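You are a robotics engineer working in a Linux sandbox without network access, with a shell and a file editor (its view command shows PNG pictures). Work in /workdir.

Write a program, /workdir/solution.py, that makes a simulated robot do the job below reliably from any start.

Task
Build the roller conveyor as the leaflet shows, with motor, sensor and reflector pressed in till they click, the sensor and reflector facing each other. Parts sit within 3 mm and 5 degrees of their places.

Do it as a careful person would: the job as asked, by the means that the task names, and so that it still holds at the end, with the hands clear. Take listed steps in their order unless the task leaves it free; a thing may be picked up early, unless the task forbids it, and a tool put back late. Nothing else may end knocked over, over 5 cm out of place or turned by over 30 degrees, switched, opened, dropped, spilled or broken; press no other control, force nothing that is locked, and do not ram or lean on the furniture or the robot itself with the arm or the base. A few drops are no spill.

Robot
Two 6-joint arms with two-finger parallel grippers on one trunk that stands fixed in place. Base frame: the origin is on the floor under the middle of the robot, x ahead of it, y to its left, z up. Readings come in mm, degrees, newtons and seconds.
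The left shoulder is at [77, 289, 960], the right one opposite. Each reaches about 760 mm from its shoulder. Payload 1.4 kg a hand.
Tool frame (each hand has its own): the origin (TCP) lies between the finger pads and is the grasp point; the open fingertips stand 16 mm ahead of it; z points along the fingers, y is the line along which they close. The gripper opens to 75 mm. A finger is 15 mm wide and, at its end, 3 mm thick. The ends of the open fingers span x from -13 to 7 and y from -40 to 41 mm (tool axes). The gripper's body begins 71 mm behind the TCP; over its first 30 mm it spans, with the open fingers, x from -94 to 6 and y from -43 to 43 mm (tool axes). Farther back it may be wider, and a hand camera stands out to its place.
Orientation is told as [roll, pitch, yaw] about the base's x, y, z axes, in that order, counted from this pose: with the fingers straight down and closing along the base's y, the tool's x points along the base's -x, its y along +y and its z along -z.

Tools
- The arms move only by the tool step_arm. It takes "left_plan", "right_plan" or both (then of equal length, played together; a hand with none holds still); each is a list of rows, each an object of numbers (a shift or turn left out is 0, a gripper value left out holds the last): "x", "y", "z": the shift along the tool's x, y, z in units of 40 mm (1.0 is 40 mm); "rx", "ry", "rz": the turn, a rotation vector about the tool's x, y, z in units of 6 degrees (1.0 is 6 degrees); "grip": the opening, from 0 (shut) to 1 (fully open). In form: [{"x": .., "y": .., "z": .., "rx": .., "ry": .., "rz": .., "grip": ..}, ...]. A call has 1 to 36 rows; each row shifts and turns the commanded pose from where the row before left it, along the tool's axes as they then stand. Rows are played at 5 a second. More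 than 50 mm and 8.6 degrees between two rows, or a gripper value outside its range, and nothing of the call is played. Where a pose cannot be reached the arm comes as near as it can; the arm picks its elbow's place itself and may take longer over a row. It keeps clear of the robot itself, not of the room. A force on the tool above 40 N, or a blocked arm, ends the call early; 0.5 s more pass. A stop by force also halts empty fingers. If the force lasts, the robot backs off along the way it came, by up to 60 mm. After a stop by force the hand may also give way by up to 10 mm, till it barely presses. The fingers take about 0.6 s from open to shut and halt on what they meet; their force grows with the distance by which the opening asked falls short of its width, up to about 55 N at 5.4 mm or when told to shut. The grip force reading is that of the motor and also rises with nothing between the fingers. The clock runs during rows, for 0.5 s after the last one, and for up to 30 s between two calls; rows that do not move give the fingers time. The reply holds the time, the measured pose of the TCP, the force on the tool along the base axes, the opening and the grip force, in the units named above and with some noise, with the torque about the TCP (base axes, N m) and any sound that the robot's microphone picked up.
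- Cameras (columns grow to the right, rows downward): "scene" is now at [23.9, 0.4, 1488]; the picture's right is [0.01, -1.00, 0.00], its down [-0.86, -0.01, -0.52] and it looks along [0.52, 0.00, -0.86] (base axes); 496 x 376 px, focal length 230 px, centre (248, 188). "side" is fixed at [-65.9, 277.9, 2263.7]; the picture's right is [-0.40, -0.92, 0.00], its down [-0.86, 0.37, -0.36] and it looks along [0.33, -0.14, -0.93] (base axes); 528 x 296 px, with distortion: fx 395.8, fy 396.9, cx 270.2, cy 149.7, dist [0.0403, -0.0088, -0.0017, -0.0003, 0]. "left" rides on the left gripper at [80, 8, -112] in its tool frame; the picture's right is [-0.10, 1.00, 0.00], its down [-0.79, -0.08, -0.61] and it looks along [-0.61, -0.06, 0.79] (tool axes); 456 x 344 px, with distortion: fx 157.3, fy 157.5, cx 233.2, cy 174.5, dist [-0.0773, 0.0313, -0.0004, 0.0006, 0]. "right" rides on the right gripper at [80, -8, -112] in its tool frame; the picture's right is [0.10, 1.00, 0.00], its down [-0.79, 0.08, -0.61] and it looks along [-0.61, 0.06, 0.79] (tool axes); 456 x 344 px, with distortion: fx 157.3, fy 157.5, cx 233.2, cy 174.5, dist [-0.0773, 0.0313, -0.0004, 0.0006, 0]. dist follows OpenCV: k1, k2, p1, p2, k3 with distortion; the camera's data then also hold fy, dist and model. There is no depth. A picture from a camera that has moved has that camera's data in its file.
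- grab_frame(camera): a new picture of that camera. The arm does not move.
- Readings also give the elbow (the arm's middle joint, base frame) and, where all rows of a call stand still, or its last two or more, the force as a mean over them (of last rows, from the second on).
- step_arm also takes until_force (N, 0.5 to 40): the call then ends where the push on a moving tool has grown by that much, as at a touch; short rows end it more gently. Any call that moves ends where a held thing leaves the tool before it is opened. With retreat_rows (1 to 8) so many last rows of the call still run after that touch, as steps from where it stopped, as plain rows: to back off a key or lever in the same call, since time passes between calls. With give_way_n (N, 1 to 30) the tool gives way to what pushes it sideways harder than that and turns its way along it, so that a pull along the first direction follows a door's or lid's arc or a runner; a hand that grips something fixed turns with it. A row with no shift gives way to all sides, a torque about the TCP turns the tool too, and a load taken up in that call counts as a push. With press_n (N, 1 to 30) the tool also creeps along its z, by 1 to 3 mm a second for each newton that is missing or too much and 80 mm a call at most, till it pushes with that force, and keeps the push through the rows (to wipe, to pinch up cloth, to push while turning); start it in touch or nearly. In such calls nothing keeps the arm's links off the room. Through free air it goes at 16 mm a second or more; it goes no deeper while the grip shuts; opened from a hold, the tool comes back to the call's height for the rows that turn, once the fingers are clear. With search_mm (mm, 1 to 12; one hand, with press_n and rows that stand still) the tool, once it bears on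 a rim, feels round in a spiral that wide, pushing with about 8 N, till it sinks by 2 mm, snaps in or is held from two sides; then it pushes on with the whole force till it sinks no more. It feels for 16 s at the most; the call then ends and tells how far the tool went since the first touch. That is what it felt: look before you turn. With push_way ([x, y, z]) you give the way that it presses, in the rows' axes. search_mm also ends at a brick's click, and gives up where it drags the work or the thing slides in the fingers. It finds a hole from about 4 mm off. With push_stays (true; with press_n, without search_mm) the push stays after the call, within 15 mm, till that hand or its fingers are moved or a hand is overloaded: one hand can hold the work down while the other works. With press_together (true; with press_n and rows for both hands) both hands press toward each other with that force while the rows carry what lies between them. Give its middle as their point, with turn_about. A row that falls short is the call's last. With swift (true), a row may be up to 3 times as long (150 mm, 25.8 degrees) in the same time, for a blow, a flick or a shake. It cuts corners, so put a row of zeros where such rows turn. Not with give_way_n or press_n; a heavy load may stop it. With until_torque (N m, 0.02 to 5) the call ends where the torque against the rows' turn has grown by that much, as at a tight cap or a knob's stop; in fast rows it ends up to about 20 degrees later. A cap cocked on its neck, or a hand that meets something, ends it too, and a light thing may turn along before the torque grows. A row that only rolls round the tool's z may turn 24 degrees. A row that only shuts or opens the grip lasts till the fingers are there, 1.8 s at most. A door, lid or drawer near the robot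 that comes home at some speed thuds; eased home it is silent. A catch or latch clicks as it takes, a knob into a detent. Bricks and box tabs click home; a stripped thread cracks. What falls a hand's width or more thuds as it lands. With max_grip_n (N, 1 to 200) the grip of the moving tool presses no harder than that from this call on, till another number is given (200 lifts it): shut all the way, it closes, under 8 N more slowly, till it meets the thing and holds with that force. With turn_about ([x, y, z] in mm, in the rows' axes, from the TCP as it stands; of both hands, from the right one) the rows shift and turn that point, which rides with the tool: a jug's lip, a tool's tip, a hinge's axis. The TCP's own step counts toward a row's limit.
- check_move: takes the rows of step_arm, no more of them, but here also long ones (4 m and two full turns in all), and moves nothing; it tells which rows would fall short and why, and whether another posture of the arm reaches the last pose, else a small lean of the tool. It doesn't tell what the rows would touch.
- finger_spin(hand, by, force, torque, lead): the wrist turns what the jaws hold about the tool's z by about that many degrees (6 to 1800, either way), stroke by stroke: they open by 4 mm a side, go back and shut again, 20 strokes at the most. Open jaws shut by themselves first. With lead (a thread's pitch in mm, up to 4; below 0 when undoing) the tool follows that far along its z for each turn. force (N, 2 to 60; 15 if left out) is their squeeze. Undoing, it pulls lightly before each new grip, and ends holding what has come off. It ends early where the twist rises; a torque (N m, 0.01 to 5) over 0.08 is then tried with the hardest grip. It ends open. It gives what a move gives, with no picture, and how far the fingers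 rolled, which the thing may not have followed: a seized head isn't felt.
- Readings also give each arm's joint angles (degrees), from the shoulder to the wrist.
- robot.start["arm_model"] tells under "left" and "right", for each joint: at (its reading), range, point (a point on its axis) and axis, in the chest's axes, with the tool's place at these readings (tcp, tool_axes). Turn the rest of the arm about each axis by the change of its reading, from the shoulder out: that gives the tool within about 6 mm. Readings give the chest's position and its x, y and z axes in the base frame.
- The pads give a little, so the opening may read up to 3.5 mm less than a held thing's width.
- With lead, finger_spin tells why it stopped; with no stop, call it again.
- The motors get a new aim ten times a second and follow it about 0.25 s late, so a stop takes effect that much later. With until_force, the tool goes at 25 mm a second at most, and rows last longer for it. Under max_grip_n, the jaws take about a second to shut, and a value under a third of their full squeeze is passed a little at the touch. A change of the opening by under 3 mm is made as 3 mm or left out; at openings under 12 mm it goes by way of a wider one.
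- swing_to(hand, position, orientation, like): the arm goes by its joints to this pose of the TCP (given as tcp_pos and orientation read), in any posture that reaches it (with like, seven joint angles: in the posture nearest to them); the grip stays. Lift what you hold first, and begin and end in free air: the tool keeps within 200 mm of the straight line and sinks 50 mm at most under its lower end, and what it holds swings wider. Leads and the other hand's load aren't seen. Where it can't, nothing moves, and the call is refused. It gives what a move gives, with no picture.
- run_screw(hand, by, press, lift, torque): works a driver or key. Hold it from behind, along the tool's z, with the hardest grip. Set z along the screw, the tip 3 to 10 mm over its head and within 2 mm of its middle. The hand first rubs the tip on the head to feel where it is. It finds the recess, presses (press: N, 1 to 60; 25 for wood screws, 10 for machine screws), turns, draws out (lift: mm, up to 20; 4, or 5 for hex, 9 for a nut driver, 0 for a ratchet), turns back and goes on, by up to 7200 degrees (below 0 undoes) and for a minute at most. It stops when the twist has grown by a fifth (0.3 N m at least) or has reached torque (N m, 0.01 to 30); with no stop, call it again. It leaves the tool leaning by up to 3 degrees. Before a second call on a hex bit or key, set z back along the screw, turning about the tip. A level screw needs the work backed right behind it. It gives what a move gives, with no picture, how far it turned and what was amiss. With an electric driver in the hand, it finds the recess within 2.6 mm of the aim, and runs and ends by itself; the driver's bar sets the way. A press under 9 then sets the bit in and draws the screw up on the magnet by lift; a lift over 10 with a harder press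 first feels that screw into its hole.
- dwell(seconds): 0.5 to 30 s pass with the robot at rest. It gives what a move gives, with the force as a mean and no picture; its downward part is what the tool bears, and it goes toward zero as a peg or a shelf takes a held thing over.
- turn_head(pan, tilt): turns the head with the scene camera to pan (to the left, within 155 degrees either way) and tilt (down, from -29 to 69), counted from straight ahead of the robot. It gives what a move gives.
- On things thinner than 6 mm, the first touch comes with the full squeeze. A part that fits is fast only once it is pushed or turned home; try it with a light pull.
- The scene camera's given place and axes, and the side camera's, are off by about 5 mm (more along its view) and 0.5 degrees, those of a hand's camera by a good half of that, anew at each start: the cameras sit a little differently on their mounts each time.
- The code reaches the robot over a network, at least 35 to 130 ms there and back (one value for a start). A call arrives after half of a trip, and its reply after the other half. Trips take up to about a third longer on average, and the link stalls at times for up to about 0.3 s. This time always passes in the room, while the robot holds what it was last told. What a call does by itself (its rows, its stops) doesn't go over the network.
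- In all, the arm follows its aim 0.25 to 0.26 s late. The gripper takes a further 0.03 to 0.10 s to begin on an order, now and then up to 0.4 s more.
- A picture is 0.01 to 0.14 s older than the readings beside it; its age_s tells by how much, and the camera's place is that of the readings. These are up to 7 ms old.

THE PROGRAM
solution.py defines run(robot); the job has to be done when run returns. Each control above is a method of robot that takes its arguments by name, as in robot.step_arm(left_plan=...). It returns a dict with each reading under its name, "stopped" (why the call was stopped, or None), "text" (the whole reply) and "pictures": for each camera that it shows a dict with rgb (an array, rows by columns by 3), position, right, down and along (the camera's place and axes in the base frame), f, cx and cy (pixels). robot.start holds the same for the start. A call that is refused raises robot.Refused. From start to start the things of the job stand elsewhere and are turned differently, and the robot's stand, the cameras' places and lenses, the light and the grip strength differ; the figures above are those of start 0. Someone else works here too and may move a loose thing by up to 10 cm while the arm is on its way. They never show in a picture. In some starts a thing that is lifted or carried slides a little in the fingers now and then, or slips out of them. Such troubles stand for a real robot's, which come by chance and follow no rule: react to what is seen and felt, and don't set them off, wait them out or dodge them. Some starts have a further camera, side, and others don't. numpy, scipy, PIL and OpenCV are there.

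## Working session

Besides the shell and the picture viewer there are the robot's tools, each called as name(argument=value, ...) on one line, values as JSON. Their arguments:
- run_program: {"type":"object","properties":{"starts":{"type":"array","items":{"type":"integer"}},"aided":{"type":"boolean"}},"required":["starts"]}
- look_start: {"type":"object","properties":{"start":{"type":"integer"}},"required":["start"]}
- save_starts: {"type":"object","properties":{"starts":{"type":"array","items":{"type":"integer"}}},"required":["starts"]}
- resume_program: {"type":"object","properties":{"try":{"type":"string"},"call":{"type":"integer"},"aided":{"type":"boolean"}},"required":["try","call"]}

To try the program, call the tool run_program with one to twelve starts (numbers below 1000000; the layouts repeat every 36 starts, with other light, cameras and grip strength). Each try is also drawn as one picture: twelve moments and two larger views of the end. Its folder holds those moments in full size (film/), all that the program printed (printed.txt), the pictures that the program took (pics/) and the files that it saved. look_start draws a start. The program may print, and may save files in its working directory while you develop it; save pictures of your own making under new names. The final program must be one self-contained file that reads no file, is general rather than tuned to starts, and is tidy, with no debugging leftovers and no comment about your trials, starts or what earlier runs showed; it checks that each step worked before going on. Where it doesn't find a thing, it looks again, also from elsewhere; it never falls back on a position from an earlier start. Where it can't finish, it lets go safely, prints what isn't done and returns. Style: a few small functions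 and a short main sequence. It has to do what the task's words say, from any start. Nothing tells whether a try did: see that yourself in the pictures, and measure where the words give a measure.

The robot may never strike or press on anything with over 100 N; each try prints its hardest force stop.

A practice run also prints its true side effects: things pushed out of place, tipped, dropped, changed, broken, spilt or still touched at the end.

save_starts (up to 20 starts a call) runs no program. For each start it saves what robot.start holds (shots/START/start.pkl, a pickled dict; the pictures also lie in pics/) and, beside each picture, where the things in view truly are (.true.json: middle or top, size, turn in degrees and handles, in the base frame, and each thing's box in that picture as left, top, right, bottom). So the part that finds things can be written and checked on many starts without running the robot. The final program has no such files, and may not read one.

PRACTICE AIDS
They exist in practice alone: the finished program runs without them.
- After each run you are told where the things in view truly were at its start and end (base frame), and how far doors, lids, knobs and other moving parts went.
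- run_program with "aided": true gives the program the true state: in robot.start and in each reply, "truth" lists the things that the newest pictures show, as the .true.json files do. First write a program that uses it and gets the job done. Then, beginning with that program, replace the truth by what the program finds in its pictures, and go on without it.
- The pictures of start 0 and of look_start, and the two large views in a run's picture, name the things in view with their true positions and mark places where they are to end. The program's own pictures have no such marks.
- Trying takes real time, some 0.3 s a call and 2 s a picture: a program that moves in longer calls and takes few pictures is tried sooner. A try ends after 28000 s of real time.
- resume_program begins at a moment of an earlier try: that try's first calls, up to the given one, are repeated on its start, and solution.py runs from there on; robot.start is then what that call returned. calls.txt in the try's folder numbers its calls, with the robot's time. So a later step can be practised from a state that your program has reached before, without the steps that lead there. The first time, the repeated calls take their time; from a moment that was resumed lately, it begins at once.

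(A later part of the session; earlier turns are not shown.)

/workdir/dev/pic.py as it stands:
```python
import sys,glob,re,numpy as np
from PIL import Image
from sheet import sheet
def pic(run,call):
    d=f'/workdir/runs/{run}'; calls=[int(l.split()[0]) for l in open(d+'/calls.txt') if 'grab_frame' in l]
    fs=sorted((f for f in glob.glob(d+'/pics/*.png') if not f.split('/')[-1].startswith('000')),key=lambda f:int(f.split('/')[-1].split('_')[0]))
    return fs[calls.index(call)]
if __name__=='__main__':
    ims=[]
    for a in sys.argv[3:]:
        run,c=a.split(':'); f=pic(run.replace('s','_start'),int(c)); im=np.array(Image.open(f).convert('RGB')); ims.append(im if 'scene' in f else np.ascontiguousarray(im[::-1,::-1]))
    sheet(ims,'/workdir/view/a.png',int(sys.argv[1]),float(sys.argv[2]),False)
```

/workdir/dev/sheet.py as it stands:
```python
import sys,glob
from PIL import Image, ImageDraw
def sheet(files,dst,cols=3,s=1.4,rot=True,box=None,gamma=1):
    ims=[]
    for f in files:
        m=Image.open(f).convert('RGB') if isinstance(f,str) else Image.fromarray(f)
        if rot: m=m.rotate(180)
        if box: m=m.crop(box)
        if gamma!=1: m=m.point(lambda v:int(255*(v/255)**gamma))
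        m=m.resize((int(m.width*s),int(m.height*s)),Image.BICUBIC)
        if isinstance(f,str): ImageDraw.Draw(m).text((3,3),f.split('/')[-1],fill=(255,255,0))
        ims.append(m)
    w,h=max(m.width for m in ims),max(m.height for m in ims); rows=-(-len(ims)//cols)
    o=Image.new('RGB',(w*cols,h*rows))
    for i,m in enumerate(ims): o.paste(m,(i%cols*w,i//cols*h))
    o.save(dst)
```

run_program(starts=[190,191,192,193,194,195,196,197,198,199,200,201])

```text
start 190: the program ran to its end; ended at 1746 s after 950 calls; force stops 0; side effects: none; picture: runs/044_start190/film.png
truly, at the start (base frame, mm): conveyor bed middle [403.0, 130.0, 752.0], turned -9.0 degrees; side frame middle [566.0, 505.0, 775.0], turned 14.0 degrees; guide rail middle [306.0, 374.0, 748.0], turned -78.0 degrees; side frame middle [678.0, 398.0, 775.0], turned 167.0 degrees; guide rail middle [382.0, 431.0, 748.0], turned -96.0 degrees; drive roller middle [368.0, -210.0, 759.0], turned -102.0 degrees; steel roller middle [422.0, -369.0, 751.0], turned -69.0 degrees; steel roller middle [248.0, -68.0, 751.0], turned -4.0 degrees; steel roller middle [386.0, -123.0, 759.0], turned -102.0 degrees; steel roller middle [269.0, -346.0, 751.0], turned -89.0 degrees; end stop middle [619.0, -180.0, 770.0], turned -93.0 degrees; gear motor middle [566.0, -234.0, 754.0], turned -72.0 degrees; light sensor middle [489.0, -98.0, 800.0], turned -84.0 degrees; reflector middle [494.0, -163.0, 800.0], turned -84.0 degrees; roller cradle middle [377.0, -165.0, 746.0], turned -102.0 degrees; post stand middle [491.0, -131.0, 749.0], turned -84.0 degrees
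truly, at the end (base frame, mm): conveyor bed middle [403.0, 130.0, 752.0], turned -9.0 degrees; side frame middle [394.0, 72.0, 786.0], turned -9.0 degrees; guide rail middle [395.0, 84.0, 817.0], turned 171.0 degrees; side frame middle [412.0, 187.0, 786.0], turned 171.0 degrees; guide rail middle [411.0, 175.0, 817.0], turned 171.0 degrees; drive roller middle [324.0, 141.0, 796.0], turned -10.0 degrees; steel roller middle [364.0, 136.0, 796.0], turned -9.0 degrees; steel roller middle [403.0, 130.0, 796.0], turned -9.0 degrees; steel roller middle [442.0, 122.0, 796.0], turned -9.0 degrees; steel roller middle [482.0, 118.0, 796.0], turned 171.0 degrees; end stop middle [508.0, 111.0, 807.0], turned -9.0 degrees; gear motor middle [326.0, 150.0, 768.0], turned -10.0 degrees; light sensor middle [429.0, 37.0, 803.0], turned -9.0 degrees; reflector middle [457.0, 210.0, 803.0], turned -9.0 degrees
the conveyor is built

start 191: the program ran to its end; ended at 1586 s after 855 calls; force stops 0; side effects: none; picture: runs/044_start191/film.png
truly, at the start (base frame, mm): conveyor bed middle [432.0, 131.0, 752.0], turned -175.0 degrees; side frame middle [443.0, 404.0, 775.0], turned -90.0 degrees; guide rail middle [312.0, 452.0, 748.0], turned 87.0 degrees; side frame middle [631.0, 379.0, 775.0], turned 146.0 degrees; guide rail middle [356.0, 389.0, 748.0], turned -91.0 degrees; drive roller middle [348.0, -280.0, 759.0], turned -95.0 degrees; steel roller middle [502.0, -59.0, 751.0], turned -12.0 degrees; steel roller middle [446.0, -174.0, 751.0], turned 175.0 degrees; steel roller middle [330.0, -457.0, 751.0], turned 36.0 degrees; steel roller middle [387.0, -33.0, 751.0], turned -69.0 degrees; end stop middle [460.0, -397.0, 770.0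], turned -113.0 degrees; gear motor middle [239.0, -211.0, 754.0], turned -76.0 degrees; light sensor middle [531.0, -219.0, 800.0], turned -87.0 degrees; reflector middle [533.0, -284.0, 800.0], turned -87.0 degrees; roller cradle middle [352.0, -235.0, 746.0], turned -95.0 degrees; post stand middle [532.0, -252.0, 749.0], turned -87.0 degrees
truly, at the end (base frame, mm): conveyor bed middle [432.0, 131.0, 752.0], turned -175.0 degrees; side frame middle [437.0, 73.0, 786.0], turned 5.0 degrees; guide rail middle [436.0, 85.0, 817.0], turned 5.0 degrees; side frame middle [427.0, 189.0, 786.0], turned -175.0 degrees; guide rail middle [428.0, 178.0, 817.0], turned -175.0 degrees; drive roller middle [512.0, 136.0, 796.0], turned 5.0 degrees; steel roller middle [352.0, 123.0, 796.0], turned 5.0 degrees; steel roller middle [432.0, 130.0, 796.0], turned -175.0 degrees; steel roller middle [392.0, 127.0, 796.0], turned -175.0 degrees; steel roller middle [472.0, 136.0, 796.0], turned -175.0 degrees; end stop middle [326.0, 120.0, 807.0], turned 5.0 degrees; gear motor middle [513.0, 130.0, 768.0], turned -175.0 degrees; light sensor middle [385.0, 215.0, 803.0], turned -175.0 degrees; reflector middle [400.0, 40.0, 803.0], turned -175.0 degrees; roller cradle middle [352.0, -235.0, 746.0], turned -95.0 degrees
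the conveyor is built

start 192: the program ran to its end; ended at 669 s after 260 calls; force stops 0; side effects: conv roller1 is still touched; picture: runs/044_start192/film.png
truly, at the start (base frame, mm): conveyor bed middle [489.0, 67.0, 752.0], turned -85.0 degrees; side frame middle [501.0, 405.0, 775.0], turned -87.0 degrees; guide rail middle [302.0, 343.0, 748.0], turned 108.0 degrees; side frame middle [631.0, 415.0, 775.0], turned -92.0 degrees; guide rail middle [407.0, 393.0, 748.0], turned -79.0 degrees; drive roller middle [632.0, -390.0, 751.0], turned -80.0 degrees; steel roller middle [325.0, -120.0, 751.0], turned -12.0 degrees; steel roller middle [449.0, -145.0, 759.0], turned -97.0 degrees; steel roller middle [444.0, -188.0, 759.0], turned -97.0 degrees; steel roller middle [356.0, -449.0, 751.0], turned 29.0 degrees; end stop middle [477.0, -387.0, 770.0], turned -106.0 degrees; gear motor middle [669.0, -264.0, 754.0], turned -179.0 degrees; light sensor middle [553.0, -159.0, 800.0], turned -74.0 degrees; reflector middle [571.0, -221.0, 800.0], turned -74.0 degrees; roller cradle middle [438.0, -231.0, 746.0], turned -97.0 degrees; post stand middle [562.0, -190.0, 749.0], turned -74.0 degrees
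truly, at the end (base frame, mm): conveyor bed middle [494.0, 128.0, 752.0], turned -85.0 degrees; side frame middle [501.0, 405.0, 775.0], turned -87.0 degrees; guide rail middle [302.0, 343.0, 748.0], turned 108.0 degrees; side frame middle [631.0, 415.0, 775.0], turned -92.0 degrees; guide rail middle [407.0, 393.0, 748.0], turned -79.0 degrees; drive roller middle [632.0, -390.0, 751.0], turned -80.0 degrees; steel roller middle [146.0, -99.0, 88.0], turned -120.0 degrees; steel roller middle [450.0, -142.0, 759.0], turned -97.0 degrees; steel roller middle [444.0, -188.0, 759.0], turned -97.0 degrees; steel roller middle [356.0, -449.0, 751.0], turned 29.0 degrees; end stop middle [477.0, -387.0, 770.0], turned -106.0 degrees; gear motor middle [357.0, -65.0, 757.0], turned 84.0 degrees; light sensor middle [553.0, -159.0, 800.0], turned -74.0 degrees; reflector middle [571.0, -221.0, 800.0], turned -74.0 degrees
trying again: the right arm was held up
trying again: the motor does not show in the fingers
trying again: the motor does not show in the fingers
trying again: the motor does not show in the fingers
trying again: the motor does not show in the fingers
trying again: the motor does not show in the fingers
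trying again: the motor does not show in the fingers
trying again: the motor does not show in the fingers
trying again: the motor does not show in the fingers
trying again: the motor does not show in the fingers
trying again: the motor does not show in the fingers
trying again: the motor does not show in the fingers
trying again: the motor does not show in the fingers
trying again: the right arm was held up
not finished: the motor is not in its place

start 193: the program ran to its end; ended at 2056 s after 1029 calls; force stops 0; side effects: none; picture: runs/044_start193/film.png
truly, at the start (base frame, mm): conveyor bed middle [274.0, 180.0, 752.0], turned -93.0 degrees; side frame middle [390.0, 471.0, 775.0], turned -86.0 degrees; guide rail middle [284.0, 453.0, 748.0], turned 72.0 degrees; side frame middle [596.0, 495.0, 775.0], turned -170.0 degrees; guide rail middle [211.0, 534.0, 748.0], turned 94.0 degrees; drive roller middle [221.0, -46.0, 751.0], turned 163.0 degrees; steel roller middle [634.0, -211.0, 751.0], turned -103.0 degrees; steel roller middle [322.0, -346.0, 751.0], turned 60.0 degrees; steel roller middle [504.0, 22.0, 751.0], turned 47.0 degrees; steel roller middle [628.0, -127.0, 751.0], turned 76.0 degrees; end stop middle [496.0, -281.0, 770.0], turned -113.0 degrees; gear motor middle [480.0, 130.0, 754.0], turned -53.0 degrees; light sensor middle [466.0, -112.0, 800.0], turned -99.0 degrees; reflector middle [455.0, -176.0, 800.0], turned -99.0 degrees; roller cradle middle [315.0, -145.0, 746.0], turned -90.0 degrees; conveyor leaflet middle [670.0, 151.0, 873.0], turned -92.0 degrees
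truly, at the end (base frame, mm): conveyor bed middle [274.0, 180.0, 752.0], turned -93.0 degrees; side frame middle [332.0, 177.0, 786.0], turned 87.0 degrees; guide rail middle [227.0, 182.0, 817.0], turned -93.0 degrees; side frame middle [216.0, 183.0, 786.0], turned -93.0 degrees; guide rail middle [320.0, 178.0, 817.0], turned -93.0 degrees; drive roller middle [277.0, 260.0, 796.0], turned 87.0 degrees; steel roller middle [273.0, 140.0, 796.0], turned -93.0 degrees; steel roller middle [277.0, 220.0, 796.0], turned 87.0 degrees; steel roller middle [273.0, 181.0, 796.0], turned 87.0 degrees; steel roller middle [269.0, 101.0, 796.0], turned -93.0 degrees; end stop middle [268.0, 74.0, 807.0], turned -93.0 degrees; gear motor middle [286.0, 259.0, 768.0], turned -93.0 degrees; light sensor middle [185.0, 144.0, 803.0], turned -94.0 degrees; reflector middle [360.0, 136.0, 803.0], turned -94.0 degrees
trying again: the motor is not where it was
trying again: the steel roller is not where it was
the conveyor is built

start 194: the program ran to its end; ended at 1710 s after 945 calls; force stops 0; side effects: none; picture: runs/044_start194/film.png
truly, at the start (base frame, mm): conveyor bed middle [515.0, 98.0, 752.0], turned -92.0 degrees; side frame middle [455.0, 451.0, 775.0], turned -108.0 degrees; guide rail middle [359.0, 254.0, 748.0], turned -91.0 degrees; side frame middle [725.0, 411.0, 775.0], turned -17.0 degrees; guide rail middle [296.0, 242.0, 748.0], turned 84.0 degrees; drive roller middle [292.0, -74.0, 751.0], turned 158.0 degrees; steel roller middle [396.0, -413.0, 751.0], turned -56.0 degrees; steel roller middle [327.0, 57.0, 751.0], turned -13.0 degrees; steel roller middle [420.0, -146.0, 759.0], turned -79.0 degrees; steel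 roller middle [312.0, -194.0, 751.0], turned 24.0 degrees; end stop middle [608.0, -381.0, 770.0], turned -77.0 degrees; gear motor middle [726.0, -323.0, 754.0], turned -48.0 degrees; light sensor middle [546.0, -202.0, 800.0], turned -90.0 degrees; reflector middle [546.0, -267.0, 800.0], turned -90.0 degrees; roller cradle middle [428.0, -188.0, 746.0], turned -79.0 degrees; post stand middle [546.0, -234.0, 749.0], turned -90.0 degrees
truly, at the end (base frame, mm): conveyor bed middle [515.0, 98.0, 752.0], turned -92.0 degrees; side frame middle [572.0, 96.0, 786.0], turned 88.0 degrees; guide rail middle [560.0, 97.0, 817.0], turned -92.0 degrees; side frame middle [457.0, 100.0, 786.0], turned -92.0 degrees; guide rail middle [468.0, 99.0, 817.0], turned 88.0 degrees; drive roller middle [517.0, 178.0, 796.0], turned -92.0 degrees; steel roller middle [515.0, 98.0, 796.0], turned 88.0 degrees; steel roller middle [516.0, 138.0, 796.0], turned 88.0 degrees; steel roller middle [512.0, 19.0, 796.0], turned -92.0 degrees; steel roller middle [513.0, 58.0, 796.0], turned 88.0 degrees; end stop middle [512.0, -8.0, 807.0], turned -92.0 degrees; gear motor middle [525.0, 178.0, 768.0], turned -92.0 degrees; light sensor middle [426.0, 61.0, 803.0], turned -92.0 degrees; reflector middle [601.0, 56.0, 803.0], turned -92.0 degrees
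trying again: the right arm was held up
trying again: the steel roller is not where it was
the conveyor is built

start 195: the program ran to its end; ended at 1639 s after 915 calls; force stops 0; side effects: none; picture: runs/044_start195/film.png
truly, at the start (base frame, mm): conveyor bed middle [494.0, -32.0, 752.0], turned 98.0 degrees; side frame middle [467.0, 320.0, 775.0], turned -78.0 degrees; guide rail middle [393.0, 330.0, 748.0], turned 97.0 degrees; side frame middle [663.0, 314.0, 775.0], turned -149.0 degrees; guide rail middle [298.0, 150.0, 748.0], turned 80.0 degrees; drive roller middle [674.0, -469.0, 751.0], turned -14.0 degrees; steel roller middle [398.0, -414.0, 759.0], turned -99.0 degrees; steel roller middle [425.0, -240.0, 759.0], turned -99.0 degrees; steel roller middle [334.0, -518.0, 751.0], turned 10.0 degrees; steel roller middle [310.0, -248.0, 751.0], turned -162.0 degrees; end stop middle [570.0, -406.0, 770.0], turned -117.0 degrees; gear motor middle [517.0, -579.0, 754.0], turned 36.0 degrees; light sensor middle [553.0, -238.0, 800.0], turned -88.0 degrees; reflector middle [554.0, -303.0, 800.0], turned -88.0 degrees; roller cradle middle [412.0, -326.0, 746.0], turned -99.0 degrees
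truly, at the end (base frame, mm): conveyor bed middle [494.0, -32.0, 752.0], turned 98.0 degrees; side frame middle [437.0, -40.0, 786.0], turned -82.0 degrees; guide rail middle [448.0, -38.0, 817.0], turned 98.0 degrees; side frame middle [551.0, -23.0, 786.0], turned 98.0 degrees; guide rail middle [539.0, -25.0, 817.0], turned 98.0 degrees; drive roller middle [504.0, -110.0, 796.0], turned -82.0 degrees; steel roller middle [488.0, 8.0, 796.0], turned -82.0 degrees; steel roller middle [482.0, 48.0, 796.0], turned -82.0 degrees; steel roller middle [498.0, -71.0, 796.0], turned 98.0 degrees; steel roller middle [495.0, -31.0, 796.0], turned -82.0 degrees; end stop middle [477.0, 73.0, 807.0], turned -82.0 degrees; gear motor middle [498.0, -112.0, 768.0], turned 98.0 degrees; light sensor middle [575.0, 20.0, 803.0], turned 98.0 degrees; reflector middle [401.0, -5.0, 803.0], turned 98.0 degrees; roller cradle middle [412.0, -326.0, 746.0], turned -99.0 degrees
the conveyor is built

start 196: the program ran to its end; ended at 1711 s after 940 calls; force stops 0; side effects: none; picture: runs/044_start196/film.png
truly, at the start (base frame, mm): conveyor bed middle [385.0, 33.0, 752.0], turned 178.0 degrees; side frame middle [444.0, 334.0, 775.0], turned -88.0 degrees; guide rail middle [263.0, 292.0, 748.0], turned -91.0 degrees; side frame middle [625.0, 334.0, 775.0], turned 1.0 degrees; guide rail middle [349.0, 361.0, 748.0], turned -105.0 degrees; drive roller middle [702.0, -272.0, 751.0], turned -110.0 degrees; steel roller middle [241.0, -194.0, 751.0], turned -19.0 degrees; steel roller middle [479.0, -150.0, 751.0], turned 164.0 degrees; steel roller middle [419.0, -517.0, 751.0], turned -40.0 degrees; steel roller middle [368.0, -296.0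, 759.0], turned -89.0 degrees; end stop middle [629.0, -410.0, 770.0], turned -126.0 degrees; gear motor middle [356.0, -142.0, 754.0], turned -157.0 degrees; light sensor middle [489.0, -278.0, 800.0], turned -88.0 degrees; reflector middle [491.0, -343.0, 800.0], turned -88.0 degrees; roller cradle middle [368.0, -294.0, 746.0], turned -89.0 degrees; post stand middle [489.0, -310.0, 749.0], turned -88.0 degrees
truly, at the end (base frame, mm): conveyor bed middle [385.0, 33.0, 752.0], turned 178.0 degrees; side frame middle [383.0, -25.0, 786.0], turned -2.0 degrees; guide rail middle [388.0, 79.0, 817.0], turned -3.0 degrees; side frame middle [388.0, 91.0, 786.0], turned 178.0 degrees; guide rail middle [383.0, -13.0, 817.0], turned 178.0 degrees; drive roller middle [466.0, 29.0, 796.0], turned -2.0 degrees; steel roller middle [426.0, 31.0, 796.0], turned -3.0 degrees; steel roller middle [386.0, 32.0, 796.0], turned 177.0 degrees; steel roller middle [345.0, 33.0, 796.0], turned -3.0 degrees; steel roller middle [305.0, 34.0, 796.0], turned -2.0 degrees; end stop middle [280.0, 37.0, 807.0], turned -3.0 degrees; gear motor middle [465.0, 21.0, 768.0], turned 177.0 degrees; light sensor middle [349.0, 122.0, 803.0], turned 177.0 degrees; reflector middle [342.0, -54.0, 803.0], turned 178.0 degrees; roller cradle middle [368.0, -294.0, 746.0], turned -89.0 degrees; post stand middle [487.0, -310.0, 749.0], turned -89.0 degrees
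trying again: the side frame is not where it was
the conveyor is built

start 197: the program ran to its end; ended at 1715 s after 963 calls; force stops 0; side effects: none; picture: runs/044_start197/film.png
truly, at the start (base frame, mm): conveyor bed middle [454.0, 113.0, 752.0], turned -167.0 degrees; side frame middle [520.0, 423.0, 775.0], turned -86.0 degrees; guide rail middle [362.0, 455.0, 748.0], turned -96.0 degrees; side frame middle [607.0, 412.0, 775.0], turned -83.0 degrees; guide rail middle [449.0, 422.0, 748.0], turned -97.0 degrees; drive roller middle [296.0, -162.0, 751.0], turned -24.0 degrees; steel roller middle [405.0, -248.0, 759.0], turned -93.0 degrees; steel roller middle [415.0, -72.0, 759.0], turned -93.0 degrees; steel roller middle [708.0, -277.0, 751.0], turned -171.0 degrees; steel roller middle [427.0, -472.0, 751.0], turned 5.0 degrees; end stop middle [575.0, -364.0, 770.0], turned -95.0 degrees; gear motor middle [585.0, -107.0, 754.0], turned -81.0 degrees; light sensor middle [516.0, -81.0, 800.0], turned -89.0 degrees; reflector middle [517.0, -146.0, 800.0], turned -89.0 degrees; roller cradle middle [410.0, -158.0, 746.0], turned -93.0 degrees; post stand middle [516.0, -113.0, 749.0], turned -89.0 degrees
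truly, at the end (base frame, mm): conveyor bed middle [454.0, 113.0, 752.0], turned -167.0 degrees; side frame middle [466.0, 57.0, 786.0], turned 13.0 degrees; guide rail middle [445.0, 158.0, 817.0], turned -167.0 degrees; side frame middle [442.0, 169.0, 786.0], turned -167.0 degrees; guide rail middle [463.0, 68.0, 817.0], turned -167.0 degrees; drive roller middle [532.0, 130.0, 796.0], turned 12.0 degrees; steel roller middle [454.0, 112.0, 796.0], turned 12.0 degrees; steel roller middle [415.0, 104.0, 796.0], turned -168.0 degrees; steel roller middle [376.0, 95.0, 796.0], turned 12.0 degrees; steel roller middle [494.0, 121.0, 796.0], turned -168.0 degrees; end stop middle [351.0, 88.0, 807.0], turned 12.0 degrees; gear motor middle [534.0, 123.0, 768.0], turned -167.0 degrees; light sensor middle [396.0, 189.0, 803.0], turned -168.0 degrees; reflector middle [434.0, 19.0, 803.0], turned -167.0 degrees
trying again: the left arm was held up
the conveyor is built

start 198: the program ran to its end; ended at 1686 s after 956 calls; force stops 0; side effects: none; picture: runs/044_start198/film.png
truly, at the start (base frame, mm): conveyor bed middle [446.0, 79.0, 752.0], turned -89.0 degrees; side frame middle [424.0, 410.0, 775.0], turned -91.0 degrees; guide rail middle [268.0, 258.0, 748.0], turned 75.0 degrees; side frame middle [672.0, 385.0, 775.0], turned 27.0 degrees; guide rail middle [356.0, 398.0, 748.0], turned 104.0 degrees; drive roller middle [249.0, -69.0, 751.0], turned 162.0 degrees; steel roller middle [525.0, -458.0, 751.0], turned -109.0 degrees; steel roller middle [703.0, -248.0, 751.0], turned 156.0 degrees; steel roller middle [265.0, -175.0, 751.0], turned -68.0 degrees; steel roller middle [365.0, -246.0, 759.0], turned -90.0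 degrees; end stop middle [479.0, -342.0, 770.0], turned -76.0 degrees; gear motor middle [444.0, -130.0, 754.0], turned 95.0 degrees; light sensor middle [512.0, -182.0, 800.0], turned -88.0 degrees; reflector middle [513.0, -247.0, 800.0], turned -88.0 degrees; roller cradle middle [365.0, -245.0, 746.0], turned -90.0 degrees; post stand middle [512.0, -214.0, 749.0], turned -88.0 degrees
truly, at the end (base frame, mm): conveyor bed middle [446.0, 79.0, 752.0], turned -89.0 degrees; side frame middle [504.0, 80.0, 786.0], turned 90.0 degrees; guide rail middle [399.0, 78.0, 817.0], turned -90.0 degrees; side frame middle [388.0, 79.0, 786.0], turned -89.0 degrees; guide rail middle [492.0, 80.0, 817.0], turned -90.0 degrees; drive roller middle [444.0, 159.0, 796.0], turned -89.0 degrees; steel roller middle [446.0, 119.0, 796.0], turned -89.0 degrees; steel roller middle [446.0, -1.0, 796.0], turned 90.0 degrees; steel roller middle [446.0, 79.0, 796.0], turned -90.0 degrees; steel roller middle [445.0, 39.0, 796.0], turned -89.0 degrees; end stop middle [445.0, -27.0, 807.0], turned -90.0 degrees; gear motor middle [453.0, 159.0, 768.0], turned -89.0 degrees; light sensor middle [359.0, 38.0, 803.0], turned -89.0 degrees; reflector middle [534.0, 40.0, 803.0], turned -89.0 degrees; roller cradle middle [365.0, -248.0, 746.0], turned -90.0 degrees
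trying again: the side frame is not where it was
the conveyor is built

start 199: the program ran to its end; ended at 1517 s after 813 calls; force stops 0; side effects: none; picture: runs/044_start199/film.png
truly, at the start (base frame, mm): conveyor bed middle [458.0, 191.0, 752.0], turned -95.0 degrees; side frame middle [398.0, 564.0, 775.0], turned 90.0 degrees; guide rail middle [274.0, 476.0, 748.0], turned -91.0 degrees; side frame middle [605.0, 588.0, 775.0], turned 22.0 degrees; guide rail middle [423.0, 392.0, 748.0], turned -178.0 degrees; drive roller middle [380.0, -137.0, 759.0], turned -87.0 degrees; steel roller middle [382.0, -181.0, 759.0], turned -87.0 degrees; steel roller middle [248.0, 275.0, 751.0], turned 178.0 degrees; steel roller middle [284.0, -4.0, 751.0], turned 148.0 degrees; steel roller middle [453.0, -322.0, 751.0], turned 169.0 degrees; end stop middle [590.0, -213.0, 770.0], turned -118.0 degrees; gear motor middle [602.0, -95.0, 754.0], turned 178.0 degrees; light sensor middle [483.0, -18.0, 800.0], turned -77.0 degrees; reflector middle [497.0, -81.0, 800.0], turned -77.0 degrees; roller cradle middle [378.0, -92.0, 746.0], turned -87.0 degrees; post stand middle [490.0, -50.0, 749.0], turned -77.0 degrees
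truly, at the end (base frame, mm): conveyor bed middle [458.0, 191.0, 752.0], turned -95.0 degrees; side frame middle [516.0, 186.0, 786.0], turned 85.0 degrees; guide rail middle [504.0, 186.0, 817.0], turned 85.0 degrees; side frame middle [401.0, 196.0, 786.0], turned -95.0 degrees; guide rail middle [412.0, 195.0, 817.0], turned 85.0 degrees; drive roller middle [464.0, 271.0, 796.0], turned -95.0 degrees; steel roller middle [449.0, 112.0, 796.0], turned -95.0 degrees; steel roller middle [457.0, 191.0, 796.0], turned -96.0 degrees; steel roller middle [461.0, 231.0, 796.0], turned -96.0 degrees; steel roller middle [453.0, 152.0, 796.0], turned 85.0 degrees; end stop middle [447.0, 86.0, 807.0], turned 84.0 degrees; gear motor middle [474.0, 270.0, 768.0], turned -95.0 degrees; light sensor middle [368.0, 160.0, 803.0], turned -95.0 degrees; reflector middle [542.0, 143.0, 803.0], turned -96.0 degrees
the conveyor is built

start 200: the program ran to its end; ended at 1820 s after 941 calls; force stops 0; side effects: none; picture: runs/044_start200/film.png
truly, at the start (base frame, mm): conveyor bed middle [394.0, 43.0, 752.0], turned -96.0 degrees; side frame middle [342.0, 381.0, 775.0], turned -94.0 degrees; guide rail middle [246.0, 332.0, 748.0], turned 97.0 degrees; side frame middle [413.0, 362.0, 775.0], turned -97.0 degrees; guide rail middle [568.0, 361.0, 748.0], turned 78.0 degrees; drive roller middle [204.0, -341.0, 751.0], turned 28.0 degrees; steel roller middle [280.0, -505.0, 751.0], turned -162.0 degrees; steel roller middle [363.0, -169.0, 759.0], turned -92.0 degrees; steel roller middle [361.0, -213.0, 759.0], turned -92.0 degrees; steel roller middle [227.0, -129.0, 751.0], turned 159.0 degrees; end stop middle [527.0, -412.0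, 770.0], turned -61.0 degrees; gear motor middle [482.0, -312.0, 754.0], turned 170.0 degrees; light sensor middle [505.0, -166.0, 800.0], turned -101.0 degrees; reflector middle [492.0, -229.0, 800.0], turned -101.0 degrees; roller cradle middle [360.0, -255.0, 746.0], turned -92.0 degrees; post stand middle [498.0, -197.0, 749.0], turned -101.0 degrees
truly, at the end (base frame, mm): conveyor bed middle [394.0, 43.0, 752.0], turned -96.0 degrees; side frame middle [451.0, 37.0, 786.0], turned 84.0 degrees; guide rail middle [347.0, 49.0, 817.0], turned 84.0 degrees; side frame middle [336.0, 50.0, 786.0], turned -96.0 degrees; guide rail middle [439.0, 38.0, 817.0], turned -96.0 degrees; drive roller middle [403.0, 123.0, 796.0], turned 84.0 degrees; steel roller middle [394.0, 43.0, 796.0], turned -96.0 degrees; steel roller middle [386.0, -36.0, 796.0], turned -97.0 degrees; steel roller middle [390.0, 4.0, 796.0], turned -97.0 degrees; steel roller middle [399.0, 83.0, 796.0], turned 83.0 degrees; end stop middle [382.0, -62.0, 807.0], turned -97.0 degrees; gear motor middle [410.0, 122.0, 768.0], turned -96.0 degrees; light sensor middle [303.0, 13.0, 803.0], turned -96.0 degrees; reflector middle [477.0, -6.0, 803.0], turned -96.0 degrees; roller cradle middle [360.0, -254.0, 746.0], turned -92.0 degrees
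trying again: the right arm was held up
trying again: the right arm was held up
trying again: the guide rail is not where it was
the conveyor is built

start 201: the program ran to its end; ended at 1919 s after 1064 calls; force stops 0; side effects: none; picture: runs/044_start201/film.png
truly, at the start (base frame, mm): conveyor bed middle [459.0, 127.0, 752.0], turned -169.0 degrees; side frame middle [543.0, 509.0, 775.0], turned 78.0 degrees; guide rail middle [337.0, 404.0, 748.0], turned 48.0 degrees; side frame middle [633.0, 548.0, 775.0], turned -100.0 degrees; guide rail middle [463.0, 383.0, 748.0], turned 96.0 degrees; drive roller middle [404.0, -433.0, 751.0], turned -178.0 degrees; steel roller middle [296.0, -151.0, 751.0], turned -12.0 degrees; steel roller middle [506.0, -111.0, 751.0], turned 178.0 degrees; steel roller middle [414.0, -142.0, 759.0], turned -94.0 degrees; steel roller middle [319.0, -378.0, 751.0], turned -140.0 degrees; end stop middle [655.0, -283.0, 770.0], turned -115.0 degrees; gear motor middle [669.0, -208.0, 754.0], turned -155.0 degrees; light sensor middle [581.0, -70.0, 800.0], turned -92.0 degrees; reflector middle [578.0, -135.0, 800.0], turned -92.0 degrees; roller cradle middle [411.0, -184.0, 746.0], turned -94.0 degrees; conveyor leaflet middle [761.0, 108.0, 873.0], turned -97.0 degrees
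truly, at the end (base frame, mm): conveyor bed middle [459.0, 127.0, 752.0], turned -169.0 degrees; side frame middle [470.0, 70.0, 786.0], turned 11.0 degrees; guide rail middle [450.0, 173.0, 817.0], turned 11.0 degrees; side frame middle [447.0, 184.0, 786.0], turned -169.0 degrees; guide rail middle [468.0, 81.0, 817.0], turned 11.0 degrees; drive roller middle [537.0, 143.0, 796.0], turned 11.0 degrees; steel roller middle [497.0, 136.0, 796.0], turned 11.0 degrees; steel roller middle [380.0, 110.0, 796.0], turned -169.0 degrees; steel roller middle [419.0, 118.0, 796.0], turned 11.0 degrees; steel roller middle [459.0, 126.0, 796.0], turned 11.0 degrees; end stop middle [355.0, 106.0, 807.0], turned 11.0 degrees; gear motor middle [539.0, 134.0, 768.0], turned -169.0 degrees; light sensor middle [403.0, 205.0, 803.0], turned -169.0 degrees; reflector middle [437.0, 33.0, 803.0], turned -169.0 degrees
trying again: the right arm was held up
the conveyor is built
```

```bash
cd /workdir/dev; cp final.py final_044.py; cat ck2.py | head -30; python3 ck2.py <<'EOF'
190 403 130 752 -9 394 72 786 -9 395 84 817 171 412 187 786 171 411 175 817 171 324 141 796 -10 364 136 796 -9 403 130 796 -9 442 122 796 -9 482 118 796 171 508 111 807 -9 326 150 768 -10 429 37 803 -9 457 210 803 -9
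191 432 131 752 -175 437 73 786 5 436 85 817 5 427 189 786 -175 428 178 817 -175 512 136 796 5 352 123 796 5 432 130 796 -175 392 127 796 -175 472 136 796 -175 326 120 807 5 513 130 768 -175 385 215 803 -175 400 40 803 -175
193 274 180 752 -93 332 177 786 87 227 182 817 -93 216 183 786 -93 320 178 817 -93 277 260 796 87 273 140 796 -93 277 220 796 87 273 181 796 87 269 101 796 -93 268 74 807 -93 286 259 768 -93 185 144 803 -94 360 136 803 -94
194 515 98 752 -92 572 96 786 88 560 97 817 -92 457 100 786 -92 468 99 817 88 517 178 796 -92 515 98 796 88 516 138 796 88 512 19 796 -92 513 58 796 88 512 -8 807 -92 525 178 768 -92 426 61 803 -92 601 56 803 -92
195 494 -32 752 98 437 -40 786 -82 448 -38 817 98 551 -23 786 98 539 -25 817 98 504 -110 796 -82 488 8 796 -82 482 48 796 -82 498 -71 796 98 495 -31 796 -82 477 73 807 -82 498 -112 768 98 575 20 803 98 401 -5 803 98
196 385 33 752 178 383 -25 786 -2 388 79 817 -3 388 91 786 178 383 -13 817 178 466 29 796 -2 426 31 796 -3 386 32 796 177 345 33 796 -3 305 34 796 -2 280 37 807 -3 465 21 768 177 349 122 803 177 342 -54 803 178
197 454 113 752 -167 466 57 786 13 445 158 817 -167 442 169 786 -167 463 68 817 -167 532 130 796 12 454 112 796 12 415 104 796 -168 376 95 796 12 494 121 796 -168 351 88 807 12 534 123 768 -167 396 189 803 -168 434 19 803 -167
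198 446 79 752 -89 504 80 786 90 399 78 817 -90 388 79 786 -89 492 80 817 -90 444 159 796 -89 446 119 796 -89 446 -1 796 90 446 79 796 -90 445 39 796 -89 445 -27 807 -90 453 159 768 -89 359 38 803 -89 534 40 803 -89
199 458 191 752 -95 516 186 786 85 504 186 817 85 401 196 786 -95 412 195 817 85 464 271 796 -95 449 112 796 -95 457 191 796 -96 461 231 796 -96 453 152 796 85 447 86 807 84 474 270 768 -95 368 160 803 -95 542 143 803 -96
200 394 43 752 -96 451 37 786 84 347 49 817 84 336 50 786 -96 439 38 817 -96 403 123 796 84 394 43 796 -96 386 -36 796 -97 390 4 796 -97 399 83 796 83 382 -62 807 -97 410 122 768 -96 303 13 803 -96 477 -6 803 -96
201 459 127 752 -169 470 70 786 11 450 173 817 11 447 184 786 -169 468 81 817 11 537 143 796 11 497 136 796 11 380 110 796 -169 419 118 796 11 459 126 796 11 355 106 807 11 539 134 768 -169 403 205 803 -169 437 33 803 -169
EOF
sed -n 95,175p ../runs/044_start192/calls.txt | cut -c1-140
```

```text
"""stdin lines: start, then x y z yaw of: bed frame rail frame rail drive r r r r stop motor sensor reflector"""
import sys,numpy as np
S={'frame':[(0,57.5,786,180),(0,-57.5,786,0)],'rail':[(0,46,817,0),(0,-46,817,0)],'drive':[(-80,0,796,0)],'roller':[(x,0,796,0) for x in(-40,0,40,80)],'stop':[(106,0,807,0)],'motor':[(-80,8.5,768,0)],'sensor':[(40,-87.5,803,0)],'refl':[(40,88,803,0)]}
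names='frame rail frame rail drive roller roller roller roller stop motor sensor refl'.split()
for l in sys.stdin:
    v=l.replace(',',' ').split(); 
    if not v: continue
    A=np.array(v[1:],float).reshape(-1,4); b=A[0]; assert len(A)==14,len(A)
    # the bed's turn is rounded to 1 degree: take the one within that which suits the parts best
    best=None
    for dy in np.linspace(-.5,.5,11):
        c,s=np.cos(np.radians(b[3]+dy)),np.sin(np.radians(b[3]+dy)); D=[];Y=[];used=set()
        for n,p in zip(names,A[1:]):
            d=p[:2]-b[:2]; q=np.array([c*d[0]+s*d[1],-s*d[0]+c*d[1],p[2]])
            k=min(S[n],key=lambda k:np.linalg.norm(q-k[:3])); used.add((n,k)); D.append(np.linalg.norm(q-k[:3]))
            m=180 if n in('rail','drive','roller','stop') else 360; Y.append(abs((p[3]-b[3]-k[3]+m/2)%m-m/2))
        if best is None or sum(np.square(D))<best[0]: best=sum(np.square(D)),D,Y,len(used)
    _,D,Y,n=best
    print(v[0],'OK ' if max(D)<=3 and max(Y)<=5 and n==13 else 'BAD',f'max {max(D):.1f} mm ({names[int(np.argmax(D))]}) {max(Y):.0f} deg |',' '.join(f'{d:.1f}' for d in D))
190 OK  max 2.1 mm (stop) 1 deg | 1.3 0.9 0.3 0.8 1.8 0.6 0.0 1.7 0.8 2.1 1.3 0.6 0.6
191 OK  max 2.1 mm (drive) 0 deg | 0.7 0.2 0.7 1.2 2.1 0.9 1.0 0.5 1.5 1.6 0.7 0.7 0.2
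193 OK  max 1.4 mm (roller) 1 deg | 0.6 1.1 0.6 0.3 0.9 1.0 1.0 1.4 1.4 0.8 0.6 0.5 0.3
194 OK  max 1.2 mm (roller) 0 deg | 0.6 1.0 0.6 1.1 0.4 0.0 0.2 1.2 0.8 0.2 0.9 0.5 1.0
195 OK  max 2.0 mm (drive) 0 deg | 0.4 0.9 0.6 0.6 2.0 0.5 0.9 1.9 1.4 1.5 0.8 0.5 0.3
196 OK  max 2.1 mm (roller) 1 deg | 0.6 1.2 1.0 0.2 1.4 1.1 1.4 1.5 2.1 0.9 0.6 0.6 0.7
197 OK  max 1.7 mm (stop) 1 deg | 0.6 1.1 0.6 1.1 0.6 1.0 0.2 0.4 1.3 1.7 0.7 0.6 0.7
198 OK  max 1.9 mm (stop) 1 deg | 0.7 1.2 0.7 0.6 1.3 0.3 0.7 0.0 1.3 1.9 0.8 0.3 0.4
199 OK  max 1.7 mm (drive) 1 deg | 0.9 0.6 0.6 0.5 1.7 1.5 1.0 0.9 1.4 1.0 0.2 1.0 0.3
200 OK  max 1.6 mm (rail) 1 deg | 0.3 1.6 1.2 0.7 0.6 0.0 0.8 0.8 0.7 0.7 1.2 0.4 0.3
201 OK  max 1.6 mm (roller) 0 deg | 0.8 0.9 0.8 0.9 0.4 1.6 1.2 1.3 1.0 0.2 0.6 0.7 0.4
95 209.6 s grab_frame
96 216.0 s step_arm
97 216.8 s swing_to
98 216.9 s grab_frame
99 223.4 s step_arm
100 224.2 s swing_to
101 224.3 s grab_frame
102 247.7 s step_arm
103 247.8 s grab_frame
104 250.1 s step_arm
105 250.2 s grab_frame
106 252.2 s step_arm
107 252.4 s grab_frame
108 253.8 s step_arm
109 255.8 s step_arm
110 255.9 s grab_frame
111 276.0 s step_arm
112 279.2 s step_arm
113 279.3 s grab_frame
114 280.4 s step_arm
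115 281.4 s step_arm
116 283.9 s step_arm
117 284.7 s swing_to
118 285.7 s step_arm
119 293.7 s step_arm
120 297.1 s step_arm
121 298.2 s turn_head
122 298.3 s grab_frame
123 310.5 s step_arm
124 312.7 s step_arm
125 312.8 s grab_frame
126 314.0 s step_arm
127 316.4 s step_arm
128 317.2 s swing_to
129 318.3 s step_arm
130 326.3 s step_arm
131 327.5 s step_arm
132 328.6 s turn_head
133 328.7 s grab_frame
134 341.1 s step_arm
135 343.4 s step_arm
136 343.5 s grab_frame
137 344.6 s step_arm
138 347.0 s step_arm
139 347.8 s swing_to
140 348.8 s step_arm
141 356.7 s step_arm
142 357.9 s step_arm
143 359.0 s turn_head
144 359.1 s grab_frame
145 371.3 s step_arm
146 373.5 s step_arm
147 373.6 s grab_frame
148 374.9 s step_arm
149 377.3 s step_arm
150 378.2 s swing_to
151 379.2 s step_arm
152 387.1 s step_arm
153 388.3 s step_arm
154 389.4 s turn_head
155 389.5 s grab_frame
156 401.7 s step_arm
157 403.9 s step_arm
158 404.1 s grab_frame
159 405.1 s step_arm
160 407.6 s step_arm
161 408.4 s swing_to
162 409.4 s step_arm
163 417.2 s step_arm
164 418.4 s step_arm
165 419.5 s turn_head
166 419.6 s grab_frame
167 432.0 s step_arm
168 434.2 s step_arm
169 434.3 s grab_frame
170 435.4 s step_arm
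171 437.8 s step_arm
172 438.6 s swing_to
173 439.6 s step_arm
174 447.5 s step_arm
175 448.7 s step_arm
```

View /workdir/runs/044_start192/film.png

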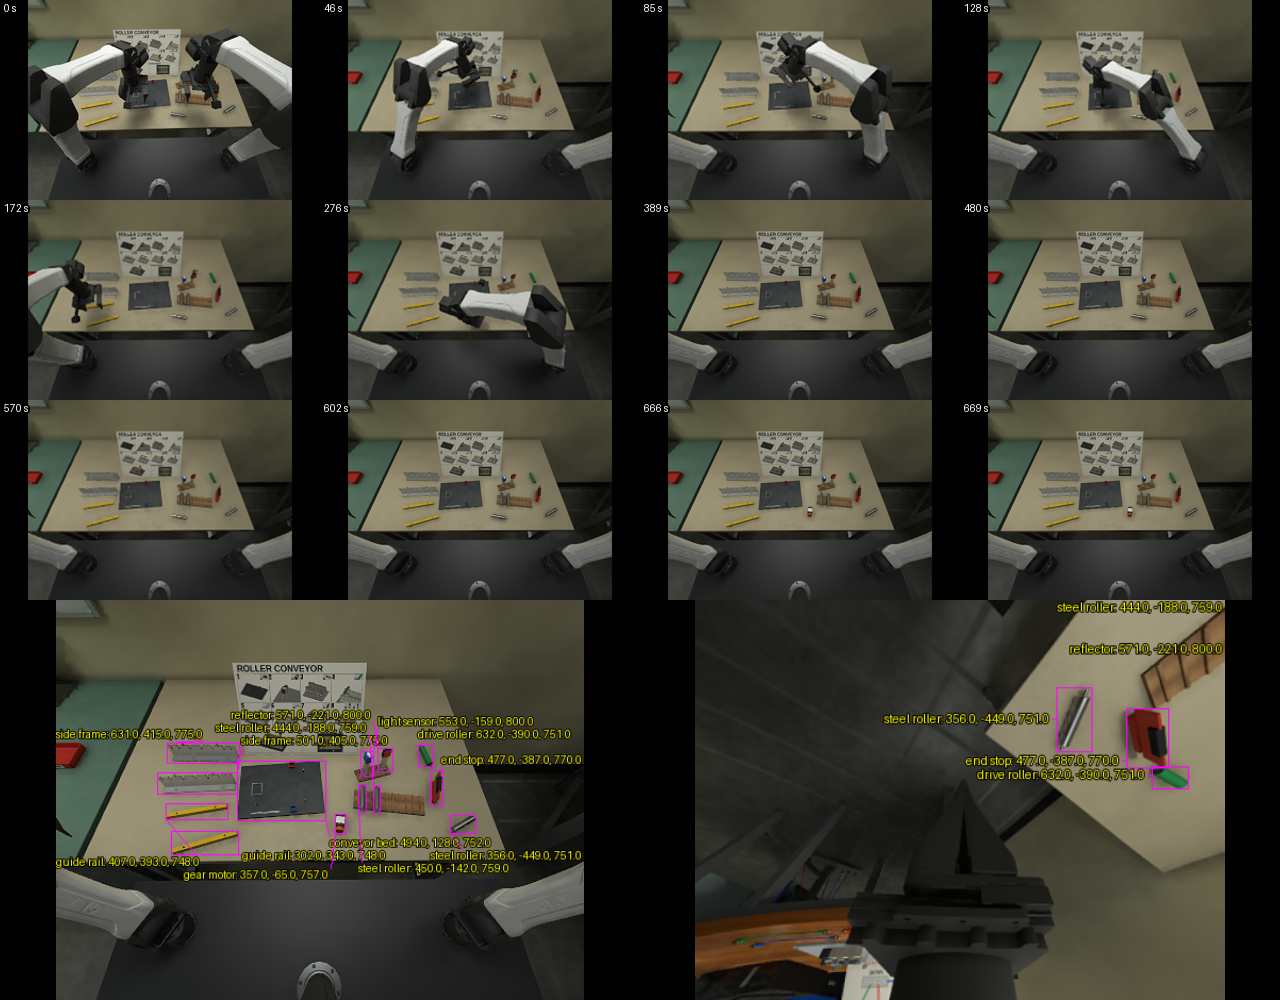

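```bash
cd /workdir/dev; sed -n 66,95p ../runs/044_start192/calls.txt | cut -c1-60 | tr '\n' ';'; echo; sed -n 236,262p ../runs/044_start192/calls.txt | tr '\n' ';'; python3 pic.py 4 1.0 044s192:103 044s192:105 044s192:107 044s192:110 044s192:113 044s192:122 044s192:125 044s192:136
```

```text
66 140.6 s grab_frame;67 147.8 s step_arm;68 148.7 s swing_to;69 148.8 s grab_frame;70 156.1 s step_arm;71 156.9 s swing_to;72 157.0 s grab_frame;73 164.0 s step_arm;74 164.8 s swing_to;75 164.9 s grab_frame;76 172.1 s step_arm;77 173.2 s swing_to;78 173.3 s grab_frame;79 181.3 s step_arm;80 182.1 s swing_to;81 187.4 s step_arm;82 188.2 s swing_to;83 188.3 s grab_frame;84 193.5 s step_arm;85 194.3 s swing_to;86 194.4 s grab_frame;87 197.8 s step_arm;88 198.6 s swing_to;89 198.7 s grab_frame;90 201.9 s step_arm;91 202.8 s swing_to;92 202.9 s grab_frame;93 208.6 s step_arm;94 209.4 s swing_to;95 209.6 s grab_frame;
236 617.8 s step_arm;237 620.2 s step_arm;238 621.1 s swing_to;239 622.1 s step_arm;240 630.0 s step_arm;241 631.2 s step_arm;242 632.3 s turn_head;243 632.4 s grab_frame;244 645.2 s step_arm;245 647.4 s step_arm;246 647.7 s grab_frame;247 648.8 s step_arm;248 651.2 s step_arm;249 652.0 s swing_to;250 653.1 s step_arm;251 656.8 s step_arm;252 657.9 s step_arm;253 664.3 s step_arm;254 665.1 s swing_to;255 666.2 s turn_head;256 666.3 s grab_frame;257 667.6 s turn_head;258 667.7 s grab_frame;259 669.1 s turn_head;260 669.2 s grab_frame;
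```

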